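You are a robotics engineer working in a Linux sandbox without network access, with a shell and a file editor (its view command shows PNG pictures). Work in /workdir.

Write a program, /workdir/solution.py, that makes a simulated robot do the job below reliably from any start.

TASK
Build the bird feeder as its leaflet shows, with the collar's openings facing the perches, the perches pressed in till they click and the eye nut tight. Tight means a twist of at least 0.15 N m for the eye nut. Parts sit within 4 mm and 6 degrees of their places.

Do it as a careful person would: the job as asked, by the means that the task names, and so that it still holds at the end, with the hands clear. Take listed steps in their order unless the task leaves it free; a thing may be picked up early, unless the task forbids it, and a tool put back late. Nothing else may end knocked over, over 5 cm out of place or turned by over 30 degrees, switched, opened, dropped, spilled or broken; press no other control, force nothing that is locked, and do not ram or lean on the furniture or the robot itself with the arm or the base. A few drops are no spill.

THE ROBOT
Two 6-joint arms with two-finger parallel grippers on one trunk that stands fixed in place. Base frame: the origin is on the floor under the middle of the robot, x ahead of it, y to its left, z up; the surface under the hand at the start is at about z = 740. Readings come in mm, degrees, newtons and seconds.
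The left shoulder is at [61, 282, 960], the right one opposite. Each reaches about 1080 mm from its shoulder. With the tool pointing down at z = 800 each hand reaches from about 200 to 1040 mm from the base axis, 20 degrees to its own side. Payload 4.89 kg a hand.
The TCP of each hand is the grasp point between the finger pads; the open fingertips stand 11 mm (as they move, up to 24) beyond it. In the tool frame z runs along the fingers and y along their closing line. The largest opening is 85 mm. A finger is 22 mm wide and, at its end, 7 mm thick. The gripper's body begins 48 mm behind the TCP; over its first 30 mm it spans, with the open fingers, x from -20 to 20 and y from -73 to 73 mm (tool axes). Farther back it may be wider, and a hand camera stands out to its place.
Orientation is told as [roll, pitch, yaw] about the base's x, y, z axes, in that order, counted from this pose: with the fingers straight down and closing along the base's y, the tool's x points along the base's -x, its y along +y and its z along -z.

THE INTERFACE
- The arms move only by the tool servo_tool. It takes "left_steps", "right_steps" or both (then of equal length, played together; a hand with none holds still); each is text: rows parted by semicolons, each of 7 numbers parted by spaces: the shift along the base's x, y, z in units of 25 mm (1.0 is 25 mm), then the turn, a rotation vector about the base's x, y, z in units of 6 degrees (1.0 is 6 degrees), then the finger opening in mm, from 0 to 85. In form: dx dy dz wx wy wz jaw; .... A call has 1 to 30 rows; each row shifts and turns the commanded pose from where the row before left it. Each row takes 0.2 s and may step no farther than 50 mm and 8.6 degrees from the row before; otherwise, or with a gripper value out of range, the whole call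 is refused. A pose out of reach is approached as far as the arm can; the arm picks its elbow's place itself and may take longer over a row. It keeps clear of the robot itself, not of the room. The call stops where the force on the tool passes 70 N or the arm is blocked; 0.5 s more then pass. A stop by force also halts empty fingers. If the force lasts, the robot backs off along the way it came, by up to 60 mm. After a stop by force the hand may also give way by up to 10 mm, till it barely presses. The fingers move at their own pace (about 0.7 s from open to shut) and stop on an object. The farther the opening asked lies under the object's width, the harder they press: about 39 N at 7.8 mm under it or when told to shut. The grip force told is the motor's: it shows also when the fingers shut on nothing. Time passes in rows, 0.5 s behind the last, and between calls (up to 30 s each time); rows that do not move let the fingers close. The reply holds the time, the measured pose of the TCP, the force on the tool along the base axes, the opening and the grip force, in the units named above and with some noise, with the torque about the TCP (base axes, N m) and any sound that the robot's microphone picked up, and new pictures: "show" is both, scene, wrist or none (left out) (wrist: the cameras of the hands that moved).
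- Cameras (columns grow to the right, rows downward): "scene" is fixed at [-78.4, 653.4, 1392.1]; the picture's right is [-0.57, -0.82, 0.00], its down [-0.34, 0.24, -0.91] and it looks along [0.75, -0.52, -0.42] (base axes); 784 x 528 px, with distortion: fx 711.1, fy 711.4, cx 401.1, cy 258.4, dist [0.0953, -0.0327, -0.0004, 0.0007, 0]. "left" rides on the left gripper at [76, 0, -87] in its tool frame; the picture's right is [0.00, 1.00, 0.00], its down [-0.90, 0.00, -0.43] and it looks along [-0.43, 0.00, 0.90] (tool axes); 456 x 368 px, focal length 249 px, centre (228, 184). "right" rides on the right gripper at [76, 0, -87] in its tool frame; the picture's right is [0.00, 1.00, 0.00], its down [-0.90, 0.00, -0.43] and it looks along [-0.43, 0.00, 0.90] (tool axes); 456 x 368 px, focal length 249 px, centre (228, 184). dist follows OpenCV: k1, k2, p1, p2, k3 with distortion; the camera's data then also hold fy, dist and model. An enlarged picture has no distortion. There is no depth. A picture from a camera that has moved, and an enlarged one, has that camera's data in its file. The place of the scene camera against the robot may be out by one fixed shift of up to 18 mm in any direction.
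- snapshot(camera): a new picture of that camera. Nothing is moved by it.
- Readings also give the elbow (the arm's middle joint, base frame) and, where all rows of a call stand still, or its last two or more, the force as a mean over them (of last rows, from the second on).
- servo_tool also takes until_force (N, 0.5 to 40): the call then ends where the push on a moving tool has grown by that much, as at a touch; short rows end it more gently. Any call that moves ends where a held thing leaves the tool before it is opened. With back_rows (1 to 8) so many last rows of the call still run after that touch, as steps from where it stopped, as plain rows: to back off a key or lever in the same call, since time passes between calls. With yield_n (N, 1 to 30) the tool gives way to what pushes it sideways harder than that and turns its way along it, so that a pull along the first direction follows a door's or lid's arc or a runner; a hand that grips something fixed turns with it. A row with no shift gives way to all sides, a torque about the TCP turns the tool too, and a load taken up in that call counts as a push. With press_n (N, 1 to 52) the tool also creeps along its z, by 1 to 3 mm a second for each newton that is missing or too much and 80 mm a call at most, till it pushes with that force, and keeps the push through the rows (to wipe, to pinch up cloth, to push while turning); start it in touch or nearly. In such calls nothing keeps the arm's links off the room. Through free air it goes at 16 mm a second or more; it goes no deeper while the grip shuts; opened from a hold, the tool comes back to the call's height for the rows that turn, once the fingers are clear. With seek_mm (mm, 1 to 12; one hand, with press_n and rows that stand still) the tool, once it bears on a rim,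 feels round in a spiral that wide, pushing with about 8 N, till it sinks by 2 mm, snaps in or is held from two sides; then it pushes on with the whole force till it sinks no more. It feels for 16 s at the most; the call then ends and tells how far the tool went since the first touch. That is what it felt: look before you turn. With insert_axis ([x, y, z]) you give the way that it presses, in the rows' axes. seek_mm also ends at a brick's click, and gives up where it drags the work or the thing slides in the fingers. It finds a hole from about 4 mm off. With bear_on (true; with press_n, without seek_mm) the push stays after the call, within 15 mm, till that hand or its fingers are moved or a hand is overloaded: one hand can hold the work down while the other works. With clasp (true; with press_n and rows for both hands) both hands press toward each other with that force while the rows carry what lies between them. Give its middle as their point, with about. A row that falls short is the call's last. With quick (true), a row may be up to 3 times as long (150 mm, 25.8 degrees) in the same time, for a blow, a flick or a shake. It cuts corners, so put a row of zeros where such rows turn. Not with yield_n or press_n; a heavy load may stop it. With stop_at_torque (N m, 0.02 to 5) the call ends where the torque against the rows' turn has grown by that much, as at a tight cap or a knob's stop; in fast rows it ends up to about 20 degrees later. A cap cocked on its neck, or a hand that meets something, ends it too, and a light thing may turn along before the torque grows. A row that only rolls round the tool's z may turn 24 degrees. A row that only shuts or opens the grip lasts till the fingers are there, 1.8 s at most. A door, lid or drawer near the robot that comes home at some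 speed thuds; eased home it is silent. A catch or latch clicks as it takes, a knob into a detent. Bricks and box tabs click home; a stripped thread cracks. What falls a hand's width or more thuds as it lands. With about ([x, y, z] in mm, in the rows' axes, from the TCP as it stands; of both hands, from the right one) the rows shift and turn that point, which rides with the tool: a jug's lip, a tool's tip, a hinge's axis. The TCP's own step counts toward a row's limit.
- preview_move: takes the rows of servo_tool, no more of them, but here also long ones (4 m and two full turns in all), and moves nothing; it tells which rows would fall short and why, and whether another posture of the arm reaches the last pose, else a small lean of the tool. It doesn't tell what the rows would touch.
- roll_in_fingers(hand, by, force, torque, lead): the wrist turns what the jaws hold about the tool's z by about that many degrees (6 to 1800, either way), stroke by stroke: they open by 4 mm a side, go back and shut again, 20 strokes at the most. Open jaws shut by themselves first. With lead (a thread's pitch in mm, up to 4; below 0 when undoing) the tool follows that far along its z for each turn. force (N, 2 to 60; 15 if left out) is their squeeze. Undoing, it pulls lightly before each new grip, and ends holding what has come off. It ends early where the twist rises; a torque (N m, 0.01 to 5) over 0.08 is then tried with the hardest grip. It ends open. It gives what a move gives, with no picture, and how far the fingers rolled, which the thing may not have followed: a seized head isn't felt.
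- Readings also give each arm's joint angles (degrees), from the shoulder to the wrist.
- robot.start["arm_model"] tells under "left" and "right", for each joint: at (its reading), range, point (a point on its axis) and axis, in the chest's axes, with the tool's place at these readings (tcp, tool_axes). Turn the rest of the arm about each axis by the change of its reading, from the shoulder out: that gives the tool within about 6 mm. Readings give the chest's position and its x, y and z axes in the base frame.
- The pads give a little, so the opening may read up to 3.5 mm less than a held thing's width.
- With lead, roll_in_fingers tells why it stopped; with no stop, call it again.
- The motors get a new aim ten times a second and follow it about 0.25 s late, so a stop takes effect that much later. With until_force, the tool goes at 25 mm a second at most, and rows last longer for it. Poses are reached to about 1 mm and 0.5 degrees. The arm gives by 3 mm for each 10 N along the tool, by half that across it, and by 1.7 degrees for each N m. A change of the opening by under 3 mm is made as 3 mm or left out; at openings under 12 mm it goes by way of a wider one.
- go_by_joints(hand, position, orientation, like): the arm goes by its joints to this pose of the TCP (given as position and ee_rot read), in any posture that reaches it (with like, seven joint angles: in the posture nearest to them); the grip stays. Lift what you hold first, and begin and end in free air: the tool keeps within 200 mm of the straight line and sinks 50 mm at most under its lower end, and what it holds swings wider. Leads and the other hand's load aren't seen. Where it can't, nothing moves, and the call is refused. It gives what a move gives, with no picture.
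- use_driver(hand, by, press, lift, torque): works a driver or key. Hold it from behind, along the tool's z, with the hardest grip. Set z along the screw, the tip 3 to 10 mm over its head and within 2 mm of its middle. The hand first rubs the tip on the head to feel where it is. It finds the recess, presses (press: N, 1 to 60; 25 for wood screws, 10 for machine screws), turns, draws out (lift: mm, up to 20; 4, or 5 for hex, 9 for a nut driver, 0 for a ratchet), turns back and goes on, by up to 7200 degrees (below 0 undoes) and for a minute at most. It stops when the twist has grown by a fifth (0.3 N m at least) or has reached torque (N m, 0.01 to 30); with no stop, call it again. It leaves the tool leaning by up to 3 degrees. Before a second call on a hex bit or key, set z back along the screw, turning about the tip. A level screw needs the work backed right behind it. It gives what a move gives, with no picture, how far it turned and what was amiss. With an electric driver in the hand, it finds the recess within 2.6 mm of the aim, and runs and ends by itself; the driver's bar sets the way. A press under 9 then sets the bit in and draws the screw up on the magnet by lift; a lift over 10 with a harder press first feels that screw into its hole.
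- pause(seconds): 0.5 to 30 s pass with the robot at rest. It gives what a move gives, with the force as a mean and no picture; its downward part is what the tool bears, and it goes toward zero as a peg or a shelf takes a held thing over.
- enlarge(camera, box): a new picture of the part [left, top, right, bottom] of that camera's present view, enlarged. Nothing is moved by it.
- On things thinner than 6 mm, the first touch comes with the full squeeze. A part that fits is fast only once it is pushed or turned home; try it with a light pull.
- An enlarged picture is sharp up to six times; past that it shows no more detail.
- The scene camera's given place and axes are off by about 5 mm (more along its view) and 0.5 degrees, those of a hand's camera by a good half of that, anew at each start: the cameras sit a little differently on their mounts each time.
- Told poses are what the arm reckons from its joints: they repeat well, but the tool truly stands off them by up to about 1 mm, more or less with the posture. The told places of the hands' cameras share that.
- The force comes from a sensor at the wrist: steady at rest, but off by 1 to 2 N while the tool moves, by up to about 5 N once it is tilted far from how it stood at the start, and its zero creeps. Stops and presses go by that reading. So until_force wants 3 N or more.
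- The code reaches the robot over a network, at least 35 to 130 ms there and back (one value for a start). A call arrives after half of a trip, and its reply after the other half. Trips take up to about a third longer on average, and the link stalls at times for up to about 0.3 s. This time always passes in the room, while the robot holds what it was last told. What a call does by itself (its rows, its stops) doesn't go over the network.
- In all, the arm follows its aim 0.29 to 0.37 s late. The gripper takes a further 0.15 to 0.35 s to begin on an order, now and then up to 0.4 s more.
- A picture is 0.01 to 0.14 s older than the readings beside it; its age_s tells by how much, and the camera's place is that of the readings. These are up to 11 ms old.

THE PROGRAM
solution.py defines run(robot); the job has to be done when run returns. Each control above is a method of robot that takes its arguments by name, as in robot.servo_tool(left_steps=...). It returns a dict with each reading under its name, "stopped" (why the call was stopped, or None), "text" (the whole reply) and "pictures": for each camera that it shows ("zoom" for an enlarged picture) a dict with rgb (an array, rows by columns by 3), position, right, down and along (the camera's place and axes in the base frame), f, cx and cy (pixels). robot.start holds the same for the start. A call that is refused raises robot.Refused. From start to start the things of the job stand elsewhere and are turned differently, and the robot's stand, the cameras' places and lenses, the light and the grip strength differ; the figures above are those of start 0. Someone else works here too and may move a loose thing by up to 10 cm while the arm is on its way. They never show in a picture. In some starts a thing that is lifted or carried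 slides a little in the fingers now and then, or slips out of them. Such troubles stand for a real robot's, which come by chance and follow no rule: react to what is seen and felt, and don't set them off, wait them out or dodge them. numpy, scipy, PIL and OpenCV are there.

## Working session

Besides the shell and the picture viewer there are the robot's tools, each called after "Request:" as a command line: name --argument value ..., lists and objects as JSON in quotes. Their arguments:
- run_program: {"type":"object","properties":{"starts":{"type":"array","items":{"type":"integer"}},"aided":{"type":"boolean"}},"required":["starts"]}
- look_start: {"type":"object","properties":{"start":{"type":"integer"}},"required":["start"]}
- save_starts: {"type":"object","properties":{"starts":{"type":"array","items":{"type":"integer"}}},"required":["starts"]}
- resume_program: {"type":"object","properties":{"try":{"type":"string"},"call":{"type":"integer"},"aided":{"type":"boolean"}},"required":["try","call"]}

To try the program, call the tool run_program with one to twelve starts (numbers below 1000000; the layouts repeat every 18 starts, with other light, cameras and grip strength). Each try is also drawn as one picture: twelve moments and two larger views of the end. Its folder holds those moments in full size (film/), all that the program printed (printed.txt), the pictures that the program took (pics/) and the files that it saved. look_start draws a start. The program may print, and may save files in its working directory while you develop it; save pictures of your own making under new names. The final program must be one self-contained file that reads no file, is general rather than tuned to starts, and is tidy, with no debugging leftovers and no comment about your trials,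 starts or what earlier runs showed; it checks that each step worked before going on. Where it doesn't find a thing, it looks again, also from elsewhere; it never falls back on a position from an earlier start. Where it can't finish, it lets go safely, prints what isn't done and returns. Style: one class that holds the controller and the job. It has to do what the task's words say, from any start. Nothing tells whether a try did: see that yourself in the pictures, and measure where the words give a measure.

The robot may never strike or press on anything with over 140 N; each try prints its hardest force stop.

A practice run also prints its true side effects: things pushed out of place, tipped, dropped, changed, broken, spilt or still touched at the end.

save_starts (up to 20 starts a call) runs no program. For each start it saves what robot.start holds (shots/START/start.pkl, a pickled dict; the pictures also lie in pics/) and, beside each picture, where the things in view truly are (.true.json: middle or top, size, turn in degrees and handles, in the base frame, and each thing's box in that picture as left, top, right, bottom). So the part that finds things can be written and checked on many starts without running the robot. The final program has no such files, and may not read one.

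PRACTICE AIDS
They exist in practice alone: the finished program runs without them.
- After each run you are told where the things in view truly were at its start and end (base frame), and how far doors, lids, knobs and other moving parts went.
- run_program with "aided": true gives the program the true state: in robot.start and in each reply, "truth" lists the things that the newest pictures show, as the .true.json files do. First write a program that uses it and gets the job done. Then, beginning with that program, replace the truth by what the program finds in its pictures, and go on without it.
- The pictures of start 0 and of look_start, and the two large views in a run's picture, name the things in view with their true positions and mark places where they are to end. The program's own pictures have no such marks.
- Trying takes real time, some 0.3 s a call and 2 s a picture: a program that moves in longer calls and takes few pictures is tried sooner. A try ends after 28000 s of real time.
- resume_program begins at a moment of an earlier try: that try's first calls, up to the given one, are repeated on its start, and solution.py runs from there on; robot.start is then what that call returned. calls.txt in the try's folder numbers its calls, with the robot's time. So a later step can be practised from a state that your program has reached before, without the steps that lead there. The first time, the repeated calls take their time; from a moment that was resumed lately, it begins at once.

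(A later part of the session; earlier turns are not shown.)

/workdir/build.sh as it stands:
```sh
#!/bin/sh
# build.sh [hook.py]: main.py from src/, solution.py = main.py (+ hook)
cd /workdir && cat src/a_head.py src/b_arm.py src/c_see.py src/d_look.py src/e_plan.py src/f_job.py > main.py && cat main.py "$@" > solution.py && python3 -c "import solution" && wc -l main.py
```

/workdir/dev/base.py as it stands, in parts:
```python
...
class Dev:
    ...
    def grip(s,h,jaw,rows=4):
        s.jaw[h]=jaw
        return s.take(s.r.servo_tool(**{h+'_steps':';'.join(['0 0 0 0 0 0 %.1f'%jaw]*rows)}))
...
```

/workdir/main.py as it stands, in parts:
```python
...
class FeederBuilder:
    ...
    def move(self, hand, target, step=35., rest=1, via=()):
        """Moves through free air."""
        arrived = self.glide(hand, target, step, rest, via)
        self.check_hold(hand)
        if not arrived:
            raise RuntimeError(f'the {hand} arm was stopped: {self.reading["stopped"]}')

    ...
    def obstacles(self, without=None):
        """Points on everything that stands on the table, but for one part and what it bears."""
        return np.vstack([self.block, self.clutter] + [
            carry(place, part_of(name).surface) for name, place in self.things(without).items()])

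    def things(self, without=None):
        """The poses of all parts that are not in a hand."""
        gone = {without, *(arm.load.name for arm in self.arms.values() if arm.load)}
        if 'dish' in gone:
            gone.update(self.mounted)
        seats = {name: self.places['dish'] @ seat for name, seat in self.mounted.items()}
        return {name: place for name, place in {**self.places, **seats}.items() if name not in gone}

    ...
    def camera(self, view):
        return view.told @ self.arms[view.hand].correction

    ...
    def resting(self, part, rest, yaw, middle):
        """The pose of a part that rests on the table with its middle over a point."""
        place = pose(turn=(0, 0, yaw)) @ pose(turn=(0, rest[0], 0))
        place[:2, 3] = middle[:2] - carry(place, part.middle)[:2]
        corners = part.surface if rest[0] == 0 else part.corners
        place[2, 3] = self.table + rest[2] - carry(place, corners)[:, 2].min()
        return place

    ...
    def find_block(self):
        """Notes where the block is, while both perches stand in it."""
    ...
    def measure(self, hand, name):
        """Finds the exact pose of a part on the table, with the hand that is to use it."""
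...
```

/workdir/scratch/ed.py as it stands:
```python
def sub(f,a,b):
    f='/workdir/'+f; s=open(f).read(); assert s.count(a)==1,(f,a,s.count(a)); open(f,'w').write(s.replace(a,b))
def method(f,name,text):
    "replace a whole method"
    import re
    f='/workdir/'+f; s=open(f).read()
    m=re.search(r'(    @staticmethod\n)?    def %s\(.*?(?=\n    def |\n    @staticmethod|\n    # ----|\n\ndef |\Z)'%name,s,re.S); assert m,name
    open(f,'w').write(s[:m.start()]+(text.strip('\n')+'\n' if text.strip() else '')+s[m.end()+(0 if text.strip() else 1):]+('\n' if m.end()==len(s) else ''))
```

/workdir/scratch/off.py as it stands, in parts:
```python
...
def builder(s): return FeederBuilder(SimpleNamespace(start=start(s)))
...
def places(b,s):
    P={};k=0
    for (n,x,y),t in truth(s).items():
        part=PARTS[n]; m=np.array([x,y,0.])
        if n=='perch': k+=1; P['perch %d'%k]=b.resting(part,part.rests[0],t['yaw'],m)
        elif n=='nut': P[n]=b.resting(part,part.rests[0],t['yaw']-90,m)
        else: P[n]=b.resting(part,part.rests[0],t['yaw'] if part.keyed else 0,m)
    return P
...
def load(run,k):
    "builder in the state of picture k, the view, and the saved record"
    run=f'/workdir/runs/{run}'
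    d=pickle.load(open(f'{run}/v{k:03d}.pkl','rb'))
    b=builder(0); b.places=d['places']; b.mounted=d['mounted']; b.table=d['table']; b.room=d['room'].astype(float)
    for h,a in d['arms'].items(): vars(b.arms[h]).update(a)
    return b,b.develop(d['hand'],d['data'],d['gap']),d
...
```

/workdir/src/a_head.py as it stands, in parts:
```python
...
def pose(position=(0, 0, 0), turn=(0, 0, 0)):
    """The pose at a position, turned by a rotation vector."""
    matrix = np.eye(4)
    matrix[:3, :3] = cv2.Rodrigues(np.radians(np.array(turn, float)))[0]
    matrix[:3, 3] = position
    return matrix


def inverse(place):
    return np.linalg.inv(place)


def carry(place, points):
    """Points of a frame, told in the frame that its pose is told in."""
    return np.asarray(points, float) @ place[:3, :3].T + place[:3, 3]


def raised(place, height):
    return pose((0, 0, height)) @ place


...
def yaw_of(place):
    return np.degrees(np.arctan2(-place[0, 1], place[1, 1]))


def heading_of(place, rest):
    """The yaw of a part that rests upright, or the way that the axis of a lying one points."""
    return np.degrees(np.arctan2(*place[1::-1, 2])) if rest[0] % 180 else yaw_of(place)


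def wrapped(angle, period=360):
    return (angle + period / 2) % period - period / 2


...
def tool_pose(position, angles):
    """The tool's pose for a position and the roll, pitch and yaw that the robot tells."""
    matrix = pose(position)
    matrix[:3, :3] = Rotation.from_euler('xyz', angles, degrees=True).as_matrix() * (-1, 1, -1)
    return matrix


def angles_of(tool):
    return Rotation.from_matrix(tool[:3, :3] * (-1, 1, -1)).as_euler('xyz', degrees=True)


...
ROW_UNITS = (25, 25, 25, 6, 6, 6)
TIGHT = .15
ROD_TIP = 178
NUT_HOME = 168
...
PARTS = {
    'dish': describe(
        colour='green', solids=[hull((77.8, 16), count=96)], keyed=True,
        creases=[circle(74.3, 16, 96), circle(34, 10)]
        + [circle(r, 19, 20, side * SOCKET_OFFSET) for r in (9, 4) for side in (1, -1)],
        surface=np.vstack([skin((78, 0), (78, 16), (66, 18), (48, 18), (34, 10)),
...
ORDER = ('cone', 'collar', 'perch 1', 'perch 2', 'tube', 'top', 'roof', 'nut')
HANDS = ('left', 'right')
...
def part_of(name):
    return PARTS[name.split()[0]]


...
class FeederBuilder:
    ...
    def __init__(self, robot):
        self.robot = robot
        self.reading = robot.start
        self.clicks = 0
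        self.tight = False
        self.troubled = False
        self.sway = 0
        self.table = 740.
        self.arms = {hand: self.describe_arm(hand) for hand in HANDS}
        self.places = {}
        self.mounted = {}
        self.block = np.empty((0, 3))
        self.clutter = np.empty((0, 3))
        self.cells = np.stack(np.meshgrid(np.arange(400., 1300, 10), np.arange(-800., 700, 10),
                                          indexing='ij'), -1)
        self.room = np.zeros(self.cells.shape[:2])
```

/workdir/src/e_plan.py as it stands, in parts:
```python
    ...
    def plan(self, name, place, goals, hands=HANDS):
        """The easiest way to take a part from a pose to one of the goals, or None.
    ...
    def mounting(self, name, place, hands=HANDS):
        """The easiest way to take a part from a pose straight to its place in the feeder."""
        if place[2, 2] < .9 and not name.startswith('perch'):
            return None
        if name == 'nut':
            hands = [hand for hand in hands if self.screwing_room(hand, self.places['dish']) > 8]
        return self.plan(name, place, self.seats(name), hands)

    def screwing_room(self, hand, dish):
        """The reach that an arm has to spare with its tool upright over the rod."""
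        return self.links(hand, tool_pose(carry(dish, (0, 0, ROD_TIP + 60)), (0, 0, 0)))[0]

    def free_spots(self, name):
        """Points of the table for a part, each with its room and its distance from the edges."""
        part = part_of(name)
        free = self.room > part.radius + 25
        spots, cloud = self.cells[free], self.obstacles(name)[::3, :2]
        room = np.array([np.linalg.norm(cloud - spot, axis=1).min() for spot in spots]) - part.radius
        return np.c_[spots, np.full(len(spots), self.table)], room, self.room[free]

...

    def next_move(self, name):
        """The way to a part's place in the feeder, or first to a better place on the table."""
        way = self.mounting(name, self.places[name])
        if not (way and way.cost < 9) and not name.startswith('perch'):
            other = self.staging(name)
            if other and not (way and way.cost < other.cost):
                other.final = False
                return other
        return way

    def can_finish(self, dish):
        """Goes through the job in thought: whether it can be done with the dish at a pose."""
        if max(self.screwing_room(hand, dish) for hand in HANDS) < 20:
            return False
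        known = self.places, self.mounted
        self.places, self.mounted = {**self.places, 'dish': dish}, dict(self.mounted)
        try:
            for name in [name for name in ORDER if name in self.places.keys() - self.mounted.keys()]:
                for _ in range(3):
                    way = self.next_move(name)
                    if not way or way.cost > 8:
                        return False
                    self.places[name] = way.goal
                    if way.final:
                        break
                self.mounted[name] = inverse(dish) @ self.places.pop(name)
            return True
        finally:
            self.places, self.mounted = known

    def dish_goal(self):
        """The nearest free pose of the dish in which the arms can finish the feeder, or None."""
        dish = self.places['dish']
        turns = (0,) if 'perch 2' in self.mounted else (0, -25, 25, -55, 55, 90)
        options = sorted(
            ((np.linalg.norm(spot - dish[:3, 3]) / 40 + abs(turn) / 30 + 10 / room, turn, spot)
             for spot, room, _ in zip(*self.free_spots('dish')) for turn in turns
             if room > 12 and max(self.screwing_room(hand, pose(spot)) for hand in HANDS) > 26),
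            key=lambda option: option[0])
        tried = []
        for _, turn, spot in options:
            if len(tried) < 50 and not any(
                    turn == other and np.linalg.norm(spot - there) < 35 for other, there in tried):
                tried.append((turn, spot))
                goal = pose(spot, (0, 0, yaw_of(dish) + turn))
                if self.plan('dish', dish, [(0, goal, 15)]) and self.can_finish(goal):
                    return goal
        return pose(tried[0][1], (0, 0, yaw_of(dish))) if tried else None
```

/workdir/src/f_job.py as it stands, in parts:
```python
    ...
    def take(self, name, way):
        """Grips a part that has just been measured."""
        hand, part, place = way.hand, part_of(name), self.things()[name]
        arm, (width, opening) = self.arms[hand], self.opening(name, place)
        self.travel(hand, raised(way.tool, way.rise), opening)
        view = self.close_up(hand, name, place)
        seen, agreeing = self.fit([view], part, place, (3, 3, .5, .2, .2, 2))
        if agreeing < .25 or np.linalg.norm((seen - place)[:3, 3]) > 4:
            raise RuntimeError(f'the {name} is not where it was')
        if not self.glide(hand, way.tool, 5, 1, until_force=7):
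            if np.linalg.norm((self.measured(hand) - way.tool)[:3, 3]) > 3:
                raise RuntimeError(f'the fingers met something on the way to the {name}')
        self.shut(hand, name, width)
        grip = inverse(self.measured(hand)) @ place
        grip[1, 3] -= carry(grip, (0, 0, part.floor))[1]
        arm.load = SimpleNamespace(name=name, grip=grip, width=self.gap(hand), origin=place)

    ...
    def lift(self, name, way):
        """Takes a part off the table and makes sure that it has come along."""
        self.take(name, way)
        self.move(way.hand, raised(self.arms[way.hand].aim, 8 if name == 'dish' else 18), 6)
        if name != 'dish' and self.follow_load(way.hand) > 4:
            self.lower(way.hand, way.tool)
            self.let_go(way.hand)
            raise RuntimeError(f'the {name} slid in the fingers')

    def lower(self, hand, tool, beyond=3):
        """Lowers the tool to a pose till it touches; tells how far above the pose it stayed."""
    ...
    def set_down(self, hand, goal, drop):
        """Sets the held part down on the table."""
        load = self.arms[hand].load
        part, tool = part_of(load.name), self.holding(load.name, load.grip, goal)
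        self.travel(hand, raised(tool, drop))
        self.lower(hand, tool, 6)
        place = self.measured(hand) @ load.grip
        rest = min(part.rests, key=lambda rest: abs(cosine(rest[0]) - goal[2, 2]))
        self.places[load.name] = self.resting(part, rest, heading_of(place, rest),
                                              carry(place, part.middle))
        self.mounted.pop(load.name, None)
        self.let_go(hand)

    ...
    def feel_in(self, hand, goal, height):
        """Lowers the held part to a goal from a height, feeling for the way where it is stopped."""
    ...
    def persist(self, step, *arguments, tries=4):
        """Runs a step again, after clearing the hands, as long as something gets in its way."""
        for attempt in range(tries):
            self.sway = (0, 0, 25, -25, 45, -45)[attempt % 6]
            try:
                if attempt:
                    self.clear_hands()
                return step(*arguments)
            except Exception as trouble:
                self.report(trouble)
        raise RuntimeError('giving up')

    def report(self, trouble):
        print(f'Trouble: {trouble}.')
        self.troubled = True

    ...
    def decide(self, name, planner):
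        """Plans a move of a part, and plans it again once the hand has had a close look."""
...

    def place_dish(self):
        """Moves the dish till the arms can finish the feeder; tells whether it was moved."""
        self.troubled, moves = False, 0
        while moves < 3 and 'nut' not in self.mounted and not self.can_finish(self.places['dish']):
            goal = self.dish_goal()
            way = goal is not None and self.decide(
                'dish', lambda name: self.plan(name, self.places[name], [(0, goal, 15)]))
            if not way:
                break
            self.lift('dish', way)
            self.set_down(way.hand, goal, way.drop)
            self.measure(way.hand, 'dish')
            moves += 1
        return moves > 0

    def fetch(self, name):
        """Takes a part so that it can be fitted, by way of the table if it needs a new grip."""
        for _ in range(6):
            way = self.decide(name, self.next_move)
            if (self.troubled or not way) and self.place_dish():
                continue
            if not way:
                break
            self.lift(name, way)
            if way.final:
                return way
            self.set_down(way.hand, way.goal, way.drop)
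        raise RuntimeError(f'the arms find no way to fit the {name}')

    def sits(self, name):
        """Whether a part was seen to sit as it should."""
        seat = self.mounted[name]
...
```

```bash
cd /workdir/scratch; cp -r ../src src_021; python3 - <<'E'
from ed import *
method('src/e_plan.py','staging','''
    def staging(self, name, shun=None):
        """A way to set a part down on the table so that it is easier to take, or out of the way."""
        part, place = part_of(name), self.places[name]
        spots, room, inside = self.free_spots(name)
        users = [hand for hand in HANDS
                 if name != 'nut' or self.screwing_room(hand, self.places['dish']) > 8] or HANDS
        distances = np.array([np.linalg.norm(spots - self.arms[hand].base, axis=1)
                              for hand in users])
        costs = (np.linalg.norm(spots - place[:3, 3], axis=1) / 250 + 40 / np.clip(room, 1, 90)
                 + np.maximum(140 - inside, 0) / 45 + np.maximum(distances.min(0) - 790, 0) / 40
                 + np.maximum(distances.max(0) - 870, 0) / 80)
        if shun is not None:
            room[np.linalg.norm(spots - shun, axis=1) < 170] = 0
        chosen = []
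        for index in np.argsort(costs):
            if room[index] > 25 and len(chosen) < 8 and all(
                    np.linalg.norm(spots[index] - spot) > 50 for spot in chosen):
                chosen.append(spots[index])
        rest = part.rests[1] if name.startswith('perch') else (0, 180 * (part.keyed or part.flat), 0)
        for spot in chosen:
            ways = [self.mounting(name, self.resting(part, rest, yaw, spot))
                    for yaw in range(0, rest[1] or 1, 30)]
            goals = [(way.cost * (len(ways) > 1), self.resting(part, rest, yaw, spot), 25)
                     for yaw in range(0, 360, 15 if place[2, 2] > .9 else 30)
                     if (way := ways[yaw // 30 % len(ways)])]
            if way := self.plan(name, place, goals):
                return way
        if place[2, 2] < .9:
            rest = (np.degrees(np.arccos(place[2, 2])), 0, 0)
            return self.plan(name, place, [
                (rank / 2 + abs(yaw - 180) / 30, self.resting(part, rest, yaw, spot), 25)
                for rank, spot in enumerate(chosen) for yaw in range(120, 241, 15)])
        return None
''')
method('src/e_plan.py','next_move','''
    def next_move(self, name):
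        """The way to a part's place in the feeder, or first to a better place on the table."""
        place = self.places[name]
        way = self.mounting(name, place)
        if not (way and way.cost < 9) and not (name.startswith('perch') and place[2, 2] > .9):
            other = self.staging(name)
            if other and not (way and way.cost < other.cost):
                other.final = False
                return other
        return way
''')
method('src/e_plan.py','can_finish','''
    def can_finish(self, dish, easily=True):
        """Goes through the job in thought: whether it can be done with the dish at a pose."""
        if max(self.screwing_room(hand, dish) for hand in HANDS) < (20 if easily else 10):
            return False
        known = self.places, self.mounted
        self.places, self.mounted = {**self.places, 'dish': dish}, dict(self.mounted)
        try:
            for name in [name for name in ORDER if name in known[0] and name not in known[1]]:
                if name != 'nut' and self.places[name][2, 2] < .9:
                    del self.places[name]
                    continue
                for _ in range(3):
                    way = self.next_move(name)
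                    if not way or (easily and way.cost > 8):
                        return False
                    self.places[name] = way.goal
                    if way.final:
                        break
                self.mounted[name] = inverse(dish) @ self.places.pop(name)
            return True
        finally:
            self.places, self.mounted = known
''')
sub('src/e_plan.py','len(tried) < 50','len(tried) < 16')
sub('src/e_plan.py',"""        return pose(tried[0][1], (0, 0, yaw_of(dish))) if tried else None
""","""        if tried and max(self.screwing_room(hand, dish) for hand in HANDS) < 10:
            return pose(tried[0][1], (0, 0, yaw_of(dish)))
        return None
""")
method('src/f_job.py','place_dish','''
    def place_dish(self):
        """Moves the dish till the arms can finish the feeder; tells whether it was moved."""
        self.troubled, moved = False, False
        while self.dish_moves < 6 and not self.can_finish(self.places['dish'], not self.mounted):
            self.dish_moves += 1
            goal = self.dish_goal()
            way = goal is not None and self.decide(
                'dish', lambda name: self.plan(name, self.places[name], [(0, goal, 15)]))
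            if not way:
                break
            self.lift('dish', way)
            self.set_down(way.hand, goal, way.drop)
            self.measure(way.hand, 'dish')
            moved = True
        return moved

    def make_room(self, name):
        """Moves a neighbour away that keeps the hands from a part; tells whether there was one."""
        point = self.places[name][:3, 3]
        for other in [other for other in ORDER if other != name and other in self.places]:
            if other in self.mounted or np.linalg.norm(self.places[other][:3, 3] - point) > 170:
                continue
            place = self.places.pop(other)
            helps, self.places[other] = self.next_move(name), place
            if helps and (way := self.decide(other, lambda other: self.staging(other, point))):
                self.lift(other, way)
                self.set_down(way.hand, way.goal, way.drop)
                return True
        return False
''')
method('src/f_job.py','fetch','''
    def fetch(self, name):
        """Takes a part so that it can be fitted, by way of the table if it needs a new grip."""
        for _ in range(6):
            way = self.decide(name, self.next_move)
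            if not way and not (self.make_room(name) or self.place_dish()):
                break
            if not way or (self.troubled and self.place_dish()):
                continue
            self.lift(name, way)
            if way.final:
                return way
            self.set_down(way.hand, way.goal, way.drop)
        raise RuntimeError(f'the arms find no way to fit the {name}')
''')
sub('src/a_head.py',"        self.sway = 0\n","        self.dish_moves = 0\n        self.sway = 0\n")
sub('src/a_head.py',"TIGHT = .15\n","TIME_LIMIT = 2400\nTIGHT = .15\n")
sub('src/f_job.py',"""                self.report(trouble)
        raise RuntimeError('giving up')""","""                self.report(trouble)
            if self.reading['time_s'] > TIME_LIMIT:
                break
        raise RuntimeError('giving up')""")
sub('src/f_job.py',"""        if agreeing < .25 or np.linalg.norm((seen - place)[:3, 3]) > 4:
""","""        shift = carry(inverse(self.camera(view)), [seen[:3, 3], place[:3, 3]]).T @ (1, -1)
        if agreeing < .25 or np.linalg.norm(shift * (1, 1, .5)) > 4:
""")
E
cd ..; ./build.sh; cd scratch; python3 t_plan.py 0 3 8 11 13 16
cat > t_lie.py <<'E'
from off import *
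# t_lie.py SEED N part : planning for a part that lies somewhere near its start place
rng=np.random.default_rng(int(sys.argv[1])); name=sys.argv[3].replace('_',' ')
for trial in range(int(sys.argv[2])):
    s=int(rng.integers(18))
    b=builder(s); b.places=places(b,s); b.find_block()
    top=((b.cells[...,0]>615)&(b.cells[...,0]<1200)&(b.cells[...,1]>-560)&(b.cells[...,1]<370)).astype(np.uint8)
    b.room=10*cv2.distanceTransform(top,cv2.DIST_L2,5)
    if not b.can_finish(b.places['dish']): b.places['dish']=b.dish_goal()
    for n in ORDER[:ORDER.index(name)]:
        b.mounted[n]=pose(({'perch 1':58,'perch 2':-58}.get(n,0),0,part_of(n).seat)); del b.places[n]
    part=part_of(name); rest=[r for r in part.rests if r[0]%180][0]; home=b.places[name][:3,3]
    while True:
        T=b.resting(part,rest,rng.uniform(-180,180),home+rng.normal(0,60,3)); S=carry(T,part.surface); C=b.obstacles(name)
        if S[:,0].min()>620 and min(np.linalg.norm(C[:,:2]-p[:2],axis=1).min() for p in S[::5])>5 and np.linalg.norm((T-b.places['dish'])[:2,3])>90: break
    b.places[name]=T; t=time.time(); o=''
    for k in range(4):
        w=b.next_move(name)
        if not w:
            o+='FAIL'
            for other in [x for x in ORDER if x!=name and x in b.places]:
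                if np.linalg.norm((b.places[other]-b.places[name])[:3,3])<170:
                    P=b.places.pop(other); h=b.next_move(name); b.places[other]=P
                    if h: o+=' helps:%s(%s)'%(other,bool(b.staging(other,b.places[name][:3,3])))
            o+=' near:'+str(sorted((int(np.linalg.norm((P-b.places[name])[:2,3])),x) for x,P in b.things(name).items())[:2])+' block %d'%np.linalg.norm(b.block[:,:2]-b.places[name][:2,3],axis=1).min()
            break
        o+='%s%.0f '%(w.hand[0],w.cost)
        if w.final: break
        b.places[name]=w.goal
    print(s,T[:2,3].round(),'h%4d %s %.0fs'%(heading_of(T,rest),o,time.time()-t),flush=True)
E
(python3 t_lie.py 1 14 perch_1 > /tmp/l1 &  python3 t_lie.py 2 14 collar > /tmp/l2; wait); cat /tmp/l1 /tmp/l2
```

```text
1578 main.py
0 33s DISH d24 t0 ok1 nut:Sr[4.6 p(151,-20)]d206>Sr[4.8 p(0,36)]d22>r[2.1 p(29,0)]
3 8s DISH d58 t0 ok1 nut:Sr[4.1 p(3,36)]d109>r[1.5 p(29,0)]
8 25s DISH d38 t0 ok1 nut:Sr[7.5 p(22,35)]d309>r[2.9 p(59,0)]
11 9s DISH d23 t25 ok1 nut:Sl[4.8 p(-3,36)]d73>r[1.9 p(-29,0)]
13 9s DISH d34 t-25 ok1 nut:Sr[4.7 p(21,35)]d88>r[1.7 p(0,0)]
16 8s DISH d15 t25 ok1 perch 2:l[5.5 p(-108,38)] nut:Sl[6.2 p(97,-43)]d330>r[1.6 p(29,0)]
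8 [806. 119.] h 162 l5 r3  1s
9 [786. 246.] h -79 l6 l3  1s
1 [819. -39.] h-138 r3  0s
13 [739.  86.] h-157 r2 r2 r2 r2  18s
14 [737. 347.] h-126 l5 l3  1s
4 [702.  46.] h 109 r3  0s
6 [729. 215.] h-177 FAIL near:[(78, 'perch 2'), (155, 'nut')] block 35 12s
16 [743.  21.] h 122 r3  0s
10 [684. 219.] h-140 l3  0s
6 [868. 110.] h-135 l6  0s
16 [844.  41.] h 122 l5  0s
4 [852. 160.] h 158 l4  0s
14 [729. 340.] h  89 l2  0s
6 [689. 325.] h-173 l5  0s
15 [820. 222.] h  82 l4 r2  2s
4 [715.   3.] h  60 l3 l5 r2  18s
15 [773. 258.] h -39 l3 l4 r2  14s
12 [1035.  -56.] h 140 l8 r2  2s
4 [670.  89.] h -33 r7 r2  2s
8 [872. -91.] h -22 r4 r4 r2  15s
7 [1057.   71.] h  69 FAIL near:[(205, 'perch 2'), (268, 'perch 1')] block 167 9s
8 [ 960. -133.] h-143 r7 r2  2s
4 [712.  69.] h 120 r5 r2  2s
16 [674. -71.] h  95 r4 r2  2s
8 [ 751. -225.] h  37 r3 r4 r2  16s
3 [678.  47.] h  42 l6 l3  1s
1 [736. -90.] h  19 l4 l4 r2  15s
12 [993. -48.] h 102 FAIL near:[(120, 'top'), (171, 'perch 2')] block 139 19s/workdir/main.py:1086: UserWarning: Gimbal lock detected. Setting third angle to zero since it is not possible to uniquely determine all angles.
  there = self.holding(name, grip, goal)
/workdir/main.py:1086: UserWarning: Gimbal lock detected. Setting third angle to zero since it is not possible to uniquely determine all angles.
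  there = self.holding(name, grip, goal)
```

```bash
cd /workdir/scratch; python3 - <<'E'
from ed import *
sub('src/a_head.py',"""    return Rotation.from_matrix(tool[:3, :3] * (-1, 1, -1)).as_euler('xyz', degrees=True)
""","""    \"\"\"The roll, pitch and yaw of a tool pose.\"\"\"
    return np.degrees(np.arctan2((tool[2, 1], tool[2, 0], -tool[1, 0]),
                                 (-tool[2, 2], np.hypot(*tool[:2, 0]), -tool[0, 0])))
""")
method('src/e_plan.py','staging','''
    def better_spots(self, name, shun=None):
        """Some spots of the table near a part that are free and easy to reach, the best first."""
        spots, room, inside = self.free_spots(name)
        users = [hand for hand in HANDS
                 if name != 'nut' or self.screwing_room(hand, self.places['dish']) > 8] or HANDS
        distances = np.array([np.linalg.norm(spots - self.arms[hand].base, axis=1)
                              for hand in users])
        costs = (np.linalg.norm(spots - self.places[name][:3, 3], axis=1) / 250
                 + 40 / np.clip(room, 1, 90) + np.maximum(140 - inside, 0) / 45
                 + np.maximum(distances.min(0) - 790, 0) / 40
                 + np.maximum(distances.max(0) - 870, 0) / 80)
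        if shun is not None:
            room[np.linalg.norm(spots - shun, axis=1) < 170] = 0
        chosen = []
        for index in np.argsort(costs):
            if room[index] > 25 and len(chosen) < 8 and all(
                    np.linalg.norm(spots[index] - spot) > 50 for spot in chosen):
                chosen.append(spots[index])
        return chosen

    def staging(self, name, shun=None):
        """A way to stand a part where it is easier to take, or else to lay it down turned."""
        part, place, chosen = part_of(name), self.places[name], self.better_spots(name, shun)
        for spot in self.holes if name.startswith('perch') else chosen:
            ways = [self.mounting(name, pose(spot, (0, 0, yaw)))
                    for yaw in range(0, 180 if part.keyed or part.flat else 1, 30)]
            goals = [(way.cost * (len(ways) > 1), pose(spot, (0, 0, yaw)), 25)
                     for yaw in range(0, 360, 15 if place[2, 2] > .9 else 30)
                     if (way := ways[yaw // 30 % len(ways)])]
            if way := self.plan(name, place, goals):
                return way
        if place[2, 2] > .9:
            return None
        rest = (np.degrees(np.arccos(place[2, 2])), 0, 0)
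        return self.plan(name, place, [
            (rank / 2 + abs(yaw - 180) / 30, self.resting(part, rest, yaw, spot), 25)
            for rank, spot in enumerate(chosen) for yaw in range(120, 241, 15)
            if np.linalg.norm(spot - place[:3, 3]) > 80
            or abs(wrapped(yaw - heading_of(place, rest))) > 20])
''')
sub('src/e_plan.py',"""        place = self.places[name]
        way = self.mounting(name, place)
        if not (way and way.cost < 9) and not (name.startswith('perch') and place[2, 2] > .9):
""","""        way = self.mounting(name, self.places[name])
        if not (way and way.cost < 9):
""")
sub('src/a_head.py',"        self.block = np.empty((0, 3))\n","        self.block = np.empty((0, 3))\n        self.holes = []\n")
sub('src/f_job.py',"""        self.take(name, way)
        self.move(way.hand, raised(self.arms[way.hand].aim, 8""","""        self.take(name, way)
        if name.startswith('perch') and self.places[name][2, 2] > .9:
            self.holes = [np.r_[self.places[name][:2, 3], self.table + PARTS['perch'].rests[0][2]]]
        self.move(way.hand, raised(self.arms[way.hand].aim, 8""")
sub('src/f_job.py',"""        self.lower(hand, tool, 6)
        place = self.measured""","""        if load.name.startswith('perch') and goal[2, 2] > .9:
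            self.feel_in(hand, goal, 14)
        else:
            self.lower(hand, tool, 6)
        place = self.measured""")
sub('src/f_job.py','"""Sets the held part down on the table."""','"""Sets the held part down on the table, or stands a perch in the block."""')
sub('scratch/t_lie.py',"    while True:\n","    if name.startswith('perch'): b.holes=[home.copy()]\n    while True:\n")
E
cd ..; ./build.sh; cd scratch; python3 - <<'E'
from off import *
from scipy.spatial.transform import Rotation as R
for a in ((10,20,30),(-5,-44,170),(0,50,-120)): print(angles_of(tool_pose((0,0,0),a)))
E
(python3 t_lie.py 1 24 perch_1 > /tmp/l1 &  python3 t_lie.py 2 24 perch_2 > /tmp/l2; wait); cat /tmp/l1 /tmp/l2;  python3 -m cProfile -s cumtime t_plan.py 0 | head -40 | cut -c1-130
```

```text
1591 main.py
[10. 20. 30.]
[ -5. -44. 170.]
[  -0.   50. -120.]
8 [806. 119.] h 162 l2 r3  0s
9 [786. 246.] h -79 l3 l3  1s
1 [819. -39.] h-138 r3  0s
13 [739.  86.] h-157 l6 l3  0s
14 [737. 347.] h-126 l3 l4  1s
4 [702.  46.] h 109 r3  0s
6 [729. 215.] h-177 FAIL near:[(78, 'perch 2'), (155, 'nut')] block 35 1s
16 [743.  21.] h 122 r3  0s
10 [684. 219.] h-140 l3  0s
6 [868. 110.] h-135 l6  0s
16 [844.  41.] h 122 l5  0s
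4 [852. 160.] h 158 l4  0s
14 [729. 340.] h  89 l2  0s
6 [689. 325.] h-173 l5  0s
3 [810.  44.] h 110 l7 r3  0s
10 [686. 264.] h 104 l3  0s
1 [831. -50.] h 166 r4  0s
10 [659. 123.] h  13 l4  0s
3 [669. 163.] h  61 l5 r3  0s
14 [654. 169.] h  86 l4  0s
0 [744.  96.] h-146 FAIL near:[(89, 'perch 2'), (96, 'nut')] block 61 1s
7 [816. 124.] h  18 FAIL near:[(73, 'perch 2'), (120, 'top')] block 48 1s
14 [660. 377.] h -41 l4 l4  1s
10 [713. 157.] h-156 l4  0s
15 [797.  86.] h  82 l6 r4  0s
4 [914.  20.] h  56 FAIL near:[(118, 'perch 1'), (150, 'collar')] block 20 0s
12 [872. 141.] h-107 l3 l4  0s
12 [803.   9.] h 118 FAIL near:[(81, 'top'), (85, 'nut')] block 46 1s
13 [773. 205.] h -15 FAIL near:[(154, 'top'), (178, 'nut')] block 44 1s
9 [942. 185.] h 170 l2 l3  0s
6 [785. 249.] h  43 l9  0s
3 [977. 186.] h -98 FAIL near:[(85, 'top'), (326, 'perch 1')] block 77 0s
14 [712. 206.] h-104 l6 r3  0s
5 [946. 276.] h -77 l4 l3  0s
12 [815. 164.] h  22 l4 l4  1s
3 [863.  72.] h 105 r9 l6 r3  1s
17 [913.  -0.] h  21 l6 l3  0s
1 [1060.    4.] h -75 FAIL near:[(306, 'tube'), (320, 'collar')] block 90 0s
14 [807. 266.] h 140 FAIL near:[(148, 'perch 1'), (173, 'top')] block 31 0s
12 [809.  13.] h-156 l4  0s
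12 [879. 129.] h -94 FAIL near:[(161, 'top'), (225, 'nut')] block 45 0s
14 [776. 338.] h  71 l5 r3  0s
16 [849. 259.] h-114 l2 l8 l5  1s
4 [890.  11.] h-118 r4 l4  0s
14 [904. 277.] h 166 l6 r3  0s
17 [873.  95.] h -23 FAIL near:[(134, 'top'), (216, 'nut')] block 15 0s
5 [965. 177.] h  -2 l5 l3  0s
6 [844. 107.] h  85 r5 l6  0s
0 31s DISH d24 t0 ok1 nut:Sr[4.6 p(151,-19)]d206>Sr[4.8 p(0,36)]d22>r[2.1 p(29,0)]
         9082964 function calls (9064119 primitive calls) in 30.992 seconds

   Ordered by: cumulative time

   ncalls  tottime  percall  cumtime  percall filename:lineno(function)
    380/1    0.003    0.000   30.993   30.993 {built-in method builtins.exec}
        1    0.001    0.001   30.993   30.993 t_plan.py:1(<module>)
       30    0.000    0.000   29.940    0.998 main.py:1178(next_move)
      217    0.249    0.001   29.258    0.135 main.py:1075(plan)
    16566    0.526    0.000   26.820    0.002 main.py:363(strain)
        6    0.003    0.001   25.021    4.170 main.py:1158(staging)
      192    0.005    0.000   24.338    0.127 main.py:1118(mounting)
    25749   13.446    0.001   23.227    0.001 main.py:337(clearances)
        3    0.000    0.000   20.021    6.674 main.py:1188(can_finish)
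        1    0.000    0.000   10.700   10.700 main.py:1211(dish_goal)
    63381    2.707    0.000    3.979    0.000 main.py:315(links)
   273453    3.166    0.000    3.166    0.000 {method 'reduce' of 'numpy.ufunc' objects}
    51498    0.029    0.000    2.340    0.000 einsumfunc.py:1057(einsum)
    51498    2.311    0.000    2.311    0.000 {built-in method numpy._core._multiarray_umath.c_einsum}
   162703    0.092    0.000    2.053    0.000 {method 'min' of 'numpy.ndarray' objects}
   162703    0.049    0.000    1.960    0.000 _methods.py:45(_amin)
   115589    0.431    0.000    1.353    0.000 _linalg.py:2623(norm)
    71780    0.932    0.000    1.254    0.000 _index_tricks_impl.py:344(__getitem__)
       56    0.003    0.000    1.226    0.022 __init__.py:1(<module>)
    44055    0.264    0.000    1.222    0.000 main.py:1058(holding)
    75950    0.066    0.000    1.067    0.000 main.py:22(inverse)
    75950    0.458    0.000    0.992    0.000 _linalg.py:557(inv)
    63019    0.210    0.000    0.794    0.000 main.py:14(pose)
    36319    0.690    0.000    0.703    0.000 main.py:26(carry)
   133671    0.151    0.000    0.689    0.000 fromnumeric.py:2241(clip)
        7    0.215    0.031    0.673    0.096 main.py:1130(free_spots)
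    42567    0.092    0.000    0.668    0.000 main.py:31(raised)
        6    0.007    0.001    0.652    0.109 main.py:1138(better_spots)
   153756    0.091    0.000    0.592    0.000 fromnumeric.py:51(_wrapfunc)
    62201    0.034    0.000    0.560    0.000 {method 'sum' of 'numpy.ndarray' objects}
    62201    0.018    0.000    0.525    0.000 _methods.py:49(_sum)
   681655    0.510    0.000    0.510    0.000 {built-in method numpy.array}
    473/1    0.003    0.000    0.472    0.472 <frozen importlib._bootstrap>:1349(_find_and_load)
    472/1    0.002    0.000    0.472    0.472 <frozen importlib._bootstrap>:1304(_find_and_load_unlocked)
```

```bash
cd /workdir; ./build.sh dev/hook.py
```

```text
1591 main.py
```

Request:
run_program --starts '[100,101,102,103,104,105,106,107,108,109,110,111]' --aided true

```text
start 100: the program ran to its end; ended at 738 s after 384 calls; force stops 0; side effects: none; picture: runs/022_start100/film.png
truly, at the start (base frame, mm): feeder dish middle [825.0, -85.0, 829.0], turned 2.0 degrees; seed cone middle [818.0, 37.0, 754.0], turned 92.0 degrees; port collar middle [730.0, -223.0, 760.0], turned -97.0 degrees; seed tube middle [968.0, -251.0, 790.0], turned -159.0 degrees; tube top middle [942.0, 56.0, 747.0], turned -176.0 degrees; rain roof middle [780.0, -372.0, 758.0], turned 90.0 degrees; perch middle [745.0, 172.0, 764.0], turned 15.0 degrees; perch middle [813.0, 190.0, 764.0], turned 15.0 degrees; eye nut middle [659.0, 0.0, 749.0], turned -36.0 degrees; perch block middle [779.0, 181.0, 748.0], turned -75.0 degrees
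truly, at the end (base frame, mm): feeder dish middle [825.0, -81.0, 829.0], turned -7.0 degrees; port collar middle [826.0, -81.0, 766.0], turned 171.0 degrees; seed tube middle [825.0, -80.0, 824.0], turned -167.0 degrees; tube top middle [825.0, -81.0, 873.0], turned 175.0 degrees; rain roof middle [825.0, -80.0, 889.0], turned 82.0 degrees; perch middle [883.0, -88.0, 768.0], turned -6.0 degrees; perch middle [768.0, -75.0, 768.0], turned -7.0 degrees; eye nut middle [825.0, -81.0, 929.0], turned -173.0 degrees
                                                                                                                                                                                                                                                                                                                                                                                                                                                                                                                                                                                                                                                                                                                                                                                                                                                                                                                                                                                                                                                                                                                                                                                                                                                                                                                                                                                                                                                                                                                                                                                                                                                                                                                                                                                                                                                                                                                                                      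                                                                                                                                                                                                                                                                                                                                                                                                                                                                                                                                                                                                                                            .

start 101: the program ran to its end; ended at 978 s after 494 calls; force stops 0; side effects: none; picture: runs/022_start101/film.png
truly, at the start (base frame, mm): feeder dish middle [880.0, -108.0, 829.0], turned -4.0 degrees; seed cone middle [771.0, 254.0, 754.0], turned -105.0 degrees; port collar middle [733.0, -80.0, 760.0], turned -33.0 degrees; seed tube middle [1040.0, -272.0, 790.0], turned -109.0 degrees; tube top middle [698.0, 157.0, 747.0], turned 171.0 degrees; rain roof middle [805.0, -385.0, 758.0], turned -122.0 degrees; perch middle [848.0, 73.0, 764.0], turned 15.0 degrees; perch middle [915.0, 91.0, 764.0], turned 15.0 degrees; eye nut middle [720.0, 31.0, 749.0], turned -93.0 degrees; perch block middle [881.0, 82.0, 748.0], turned -75.0 degrees
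truly, at the end (base frame, mm): feeder dish middle [861.0, -168.0, 829.0], turned 21.0 degrees; seed cone middle [860.0, -167.0, 760.0], turned -103.0 degrees; port collar middle [861.0, -168.0, 766.0], turned 22.0 degrees; seed tube middle [860.0, -168.0, 824.0], turned -113.0 degrees; rain roof middle [860.0, -168.0, 889.0], turned -113.0 degrees; perch middle [806.0, -189.0, 768.0], turned 21.0 degrees; perch middle [915.0, -147.0, 768.0], turned 21.0 degrees; eye nut middle [861.0, -169.0, 929.0], turned -43.0 degrees
                                                                                                                                                                                                                                                                                                                                                                                                                                                                                                                                                                                                                                                                                                                                                                                                                                                                                                                                                                                                                                                                                                                                                                                                                                                                                                                                                                                                                                                                                                                                                                                                                                                                                                                                                                                                                                                                                                                                            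                                                                                                                                                                                                                                                                                                                                                                                                                                                                                                                                                                                                                                                      .

start 102: the program ran to its end; ended at 745 s after 379 calls; force stops 0; side effects: none; picture: runs/022_start102/film.png
truly, at the start (base frame, mm): feeder dish middle [855.0, -190.0, 829.0], turned -90.0 degrees; seed cone middle [685.0, -371.0, 754.0], turned -125.0 degrees; port collar middle [995.0, 17.0, 760.0], turned 65.0 degrees; seed tube middle [709.0, -195.0, 790.0], turned 164.0 degrees; tube top middle [873.0, -33.0, 747.0], turned -118.0 degrees; rain roof middle [875.0, -407.0, 758.0], turned 73.0 degrees; perch middle [798.0, 94.0, 764.0], turned -30.0 degrees; perch middle [859.0, 59.0, 764.0], turned -30.0 degrees; eye nut middle [723.0, -54.0, 749.0], turned -81.0 degrees; perch block middle [829.0, 77.0, 748.0], turned -120.0 degrees
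truly, at the end (base frame, mm): feeder dish middle [856.0, -189.0, 829.0], turned -88.0 degrees; seed cone middle [857.0, -190.0, 760.0], turned -124.0 degrees; port collar middle [856.0, -190.0, 766.0], turned 92.0 degrees; seed tube middle [857.0, -190.0, 824.0], turned 166.0 degrees; tube top middle [856.0, -190.0, 873.0], turned -116.0 degrees; rain roof middle [857.0, -189.0, 889.0], turned 70.0 degrees; perch middle [854.0, -131.0, 768.0], turned -88.0 degrees; perch middle [858.0, -247.0, 768.0], turned -88.0 degrees; eye nut middle [856.0, -189.0, 929.0], turned -13.0 degrees
                                                                                                                                                                                                                                                                                                                                                                                                                                                                                                                                                                                                                                                                                                                                                                                                                                                                                                                                                                                                                                                                                                                                                                                                                                                                                                                                                                                                                                                                                                                                                                                                                                                                                                                                                                                                                                                                             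                                                                                                                                                                                                                                                                                                                                                                                                                                                                                                                                                                                                                                                                                                                     .

start 103: the program ran to its end; ended at 810 s after 428 calls; force stops 0; side effects: none; picture: runs/022_start103/film.png
truly, at the start (base frame, mm): feeder dish middle [892.0, -108.0, 829.0], turned -105.0 degrees; seed cone middle [859.0, 234.0, 754.0], turned -155.0 degrees; port collar middle [709.0, -121.0, 760.0], turned -65.0 degrees; seed tube middle [747.0, -211.0, 790.0], turned 91.0 degrees; tube top middle [881.0, 94.0, 747.0], turned 145.0 degrees; rain roof middle [922.0, -397.0, 758.0], turned 117.0 degrees; perch middle [716.0, 153.0, 764.0], turned -22.0 degrees; perch middle [781.0, 127.0, 764.0], turned -22.0 degrees; eye nut middle [676.0, 37.0, 749.0], turned -69.0 degrees; perch block middle [748.0, 140.0, 748.0], turned -112.0 degrees
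truly, at the end (base frame, mm): feeder dish middle [860.0, -118.0, 829.0], turned -131.0 degrees; seed cone middle [861.0, -118.0, 760.0], turned -156.0 degrees; port collar middle [860.0, -117.0, 766.0], turned -130.0 degrees; seed tube middle [860.0, -118.0, 824.0], turned 88.0 degrees; rain roof middle [860.0, -119.0, 889.0], turned 110.0 degrees; perch middle [822.0, -162.0, 768.0], turned 52.0 degrees; perch middle [898.0, -74.0, 768.0], turned -132.0 degrees; eye nut middle [859.0, -118.0, 929.0], turned -170.0 degrees
                                                                                                                                                                                                                                                                                                                                                                                                                                                                                                                                                                                                                                                                                                                                                                                                                                                                                                                                                                                                                                                                                                                                                                                                                                                                                                                                                                                                                                                                                                                                                                                                                                                                                                                                                                                                                                                                                                                                         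                                                                                                                                                                                                                                                                                                                                                                                                                                                                                                                                                                                                                                                         .

start 104: the program ran to its end; ended at 781 s after 424 calls; force stops 0; side effects: none; picture: runs/022_start104/film.png
truly, at the start (base frame, mm): feeder dish middle [910.0, 66.0, 829.0], turned 152.0 degrees; seed cone middle [709.0, -24.0, 754.0], turned 44.0 degrees; port collar middle [893.0, -115.0, 760.0], turned 111.0 degrees; seed tube middle [930.0, -199.0, 790.0], turned -2.0 degrees; tube top middle [719.0, 116.0, 747.0], turned -41.0 degrees; rain roof middle [877.0, -305.0, 758.0], turned 89.0 degrees; perch middle [691.0, 279.0, 764.0], turned -36.0 degrees; perch middle [748.0, 238.0, 764.0], turned -36.0 degrees; eye nut middle [658.0, -245.0, 749.0], turned -92.0 degrees; perch block middle [720.0, 258.0, 748.0], turned -126.0 degrees
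truly, at the end (base frame, mm): feeder dish middle [851.0, 92.0, 829.0], turned 152.0 degrees; seed cone middle [850.0, 93.0, 760.0], turned 41.0 degrees; port collar middle [852.0, 93.0, 766.0], turned 152.0 degrees; seed tube middle [851.0, 92.0, 824.0], turned -3.0 degrees; rain roof middle [851.0, 93.0, 889.0], turned 96.0 degrees; perch middle [800.0, 120.0, 768.0], turned -28.0 degrees; perch middle [902.0, 64.0, 768.0], turned -29.0 degrees; eye nut middle [850.0, 92.0, 929.0], turned 165.0 degrees
                                                                                                                                                                                                                                                                                                                                                                                                                                                                                                                                                                                                                                                                                                                                                                                                                                                                                                                                                                                                                                                                                                                                                                                                                                                                                                                                                                                                                                                                                                                                                                                                                                                                                                                                                                                                                                                                                                                                                             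                                                                                                                                                                                                                                                                                                                                                                                                                                                                                                                                                                                                                                     .

start 105: the program ran to its end; ended at 763 s after 393 calls; force stops 0; side effects: none; picture: runs/022_start105/film.png
truly, at the start (base frame, mm): feeder dish middle [833.0, -203.0, 829.0], turned -166.0 degrees; seed cone middle [983.0, -170.0, 754.0], turned -137.0 degrees; port collar middle [842.0, 195.0, 760.0], turned -173.0 degrees; seed tube middle [737.0, -390.0, 790.0], turned -68.0 degrees; tube top middle [959.0, -38.0, 747.0], turned -17.0 degrees; rain roof middle [903.0, -390.0, 758.0], turned -3.0 degrees; perch middle [750.0, 51.0, 764.0], turned 5.0 degrees; perch middle [819.0, 57.0, 764.0], turned 5.0 degrees; eye nut middle [828.0, -62.0, 749.0], turned -163.0 degrees; perch block middle [785.0, 54.0, 748.0], turned -85.0 degrees
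truly, at the end (base frame, mm): feeder dish middle [834.0, -203.0, 829.0], turned -168.0 degrees; port collar middle [834.0, -202.0, 766.0], turned -169.0 degrees; seed tube middle [833.0, -202.0, 824.0], turned -70.0 degrees; tube top middle [833.0, -202.0, 873.0], turned -19.0 degrees; rain roof middle [833.0, -202.0, 889.0], turned -4.0 degrees; perch middle [890.0, -190.0, 768.0], turned 12.0 degrees; perch middle [777.0, -215.0, 768.0], turned 12.0 degrees; eye nut middle [833.0, -203.0, 929.0], turned 165.0 degrees
                                                                                                                                                                                                                                                                                                                                                                                                                                                                                                                                                                                                                                                                                                                                                                                                                                                                                                                                                                                                                                                                                                                                                                                                                                                                                                                                                                                                                                                                                                                                                                                                                                                                                                                                                                                                                                                                                                                                             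                                                                                                                                                                                                                                                                                                                                                                                                                                                                                                                                                                                                                                                     .

start 106: the program ran to its end; ended at 881 s after 460 calls; force stops 0; side effects: none; picture: runs/022_start106/film.png
truly, at the start (base frame, mm): feeder dish middle [865.0, -91.0, 829.0], turned 158.0 degrees; seed cone middle [994.0, 63.0, 754.0], turned -169.0 degrees; port collar middle [689.0, -5.0, 760.0], turned 83.0 degrees; seed tube middle [897.0, -247.0, 790.0], turned -77.0 degrees; tube top middle [712.0, 90.0, 747.0], turned -106.0 degrees; rain roof middle [867.0, -389.0, 758.0], turned -86.0 degrees; perch middle [825.0, 184.0, 764.0], turned -18.0 degrees; perch middle [892.0, 163.0, 764.0], turned -18.0 degrees; eye nut middle [872.0, 85.0, 749.0], turned -173.0 degrees
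truly, at the end (base frame, mm): feeder dish middle [852.0, -90.0, 829.0], turned 157.0 degrees; seed cone middle [852.0, -91.0, 760.0], turned -170.0 degrees; port collar middle [851.0, -90.0, 766.0], turned 157.0 degrees; seed tube middle [851.0, -89.0, 824.0], turned -8.0 degrees; rain roof middle [851.0, -90.0, 889.0], turned -87.0 degrees; perch middle [798.0, -67.0, 768.0], turned -22.0 degrees; perch middle [905.0, -113.0, 768.0], turned -22.0 degrees; eye nut middle [852.0, -90.0, 929.0], turned 15.0 degrees
                                                                                                                                                                                                                                                                                                                                                                                                                                                                                                                                                                                                                                                                                                                                                                                                                                                                                                                                                                                                                                                                                                                                                                                                                                                                                                                                                                                                                                                                                                                                                                                                                                                                                                                                                                                                                                                                                                                                                   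                                                                                                                                                                                                                                                                                                                                                                                                                                                                                                                                                                                                                                               .

start 107: the program ran to its end; ended at 812 s after 430 calls; force stops 0; side effects: none; picture: runs/022_start107/film.png
truly, at the start (base frame, mm): feeder dish middle [811.0, -187.0, 829.0], turned -102.0 degrees; seed cone middle [986.0, 35.0, 754.0], turned 84.0 degrees; port collar middle [869.0, 160.0, 760.0], turned -76.0 degrees; seed tube middle [994.0, -119.0, 790.0], turned 19.0 degrees; tube top middle [879.0, -39.0, 747.0], turned 124.0 degrees; rain roof middle [817.0, -422.0, 758.0], turned -64.0 degrees; perch middle [780.0, 55.0, 764.0], turned 0.0 degrees; perch middle [850.0, 55.0, 764.0], turned 0.0 degrees; eye nut middle [692.0, 18.0, 749.0], turned 102.0 degrees; perch block middle [815.0, 55.0, 748.0], turned -90.0 degrees
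truly, at the end (base frame, mm): feeder dish middle [812.0, -182.0, 829.0], turned -108.0 degrees; seed cone middle [811.0, -181.0, 760.0], turned 78.0 degrees; port collar middle [812.0, -181.0, 766.0], turned -106.0 degrees; seed tube middle [812.0, -180.0, 824.0], turned 18.0 degrees; rain roof middle [812.0, -182.0, 889.0], turned -73.0 degrees; perch middle [794.0, -237.0, 768.0], turned -107.0 degrees; perch middle [830.0, -127.0, 768.0], turned 72.0 degrees; eye nut middle [812.0, -182.0, 929.0], turned 5.0 degrees
                                                                                                                                                                                                                                                                                                                                                                                                                                                                                                                                                                                                                                                                                                                                                                                                                                                                                                                                                                                                                                                                                                                                                                                                                                                                                                                                                                                                                                                                                                                                                                                                                                                                                                                                                                                                                                                                                                                                             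                                                                                                                                                                                                                                                                                                                                                                                                                                                                                                                                                                                                                                                     .

start 108: the program ran to its end; ended at 874 s after 435 calls; force stops 0; side effects: none; picture: runs/022_start108/film.png
truly, at the start (base frame, mm): feeder dish middle [833.0, 2.0, 829.0], turned -15.0 degrees; seed cone middle [974.0, -1.0, 754.0], turned 25.0 degrees; port collar middle [871.0, 288.0, 760.0], turned 53.0 degrees; seed tube middle [685.0, -87.0, 790.0], turned 111.0 degrees; tube top middle [916.0, 159.0, 747.0], turned -160.0 degrees; rain roof middle [866.0, -305.0, 758.0], turned 115.0 degrees; perch middle [731.0, 193.0, 764.0], turned -21.0 degrees; perch middle [797.0, 168.0, 764.0], turned -21.0 degrees; eye nut middle [678.0, 36.0, 749.0], turned 61.0 degrees; perch block middle [764.0, 181.0, 748.0], turned -111.0 degrees
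truly, at the end (base frame, mm): feeder dish middle [813.0, 10.0, 829.0], turned -15.0 degrees; seed cone middle [813.0, 11.0, 760.0], turned 22.0 degrees; port collar middle [813.0, 10.0, 766.0], turned -16.0 degrees; seed tube middle [813.0, 10.0, 824.0], turned 111.0 degrees; tube top middle [812.0, 10.0, 873.0], turned -162.0 degrees; rain roof middle [813.0, 10.0, 889.0], turned 114.0 degrees; perch middle [757.0, 26.0, 768.0], turned -16.0 degrees; perch middle [869.0, -5.0, 768.0], turned -16.0 degrees; eye nut middle [812.0, 10.0, 929.0], turned -148.0 degrees
                                                                                                                                                                                                                                                                                                                                                                                                                                                                                                                                                                                                                                                                                                                                                                                                                                                                                                                                                                                                                                                                                                                                                                                                                                                                                                                                                                                                                                                                                                                                                                                                                                                                                                                                                                                                                                                                                              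                                                                                                                                                                                                                                                                                                                                                                                                                                                                                                                                                                                                                                                                                                    .

start 109: the program ran to its end; ended at 784 s after 404 calls; force stops 0; side effects: none; picture: runs/022_start109/film.png
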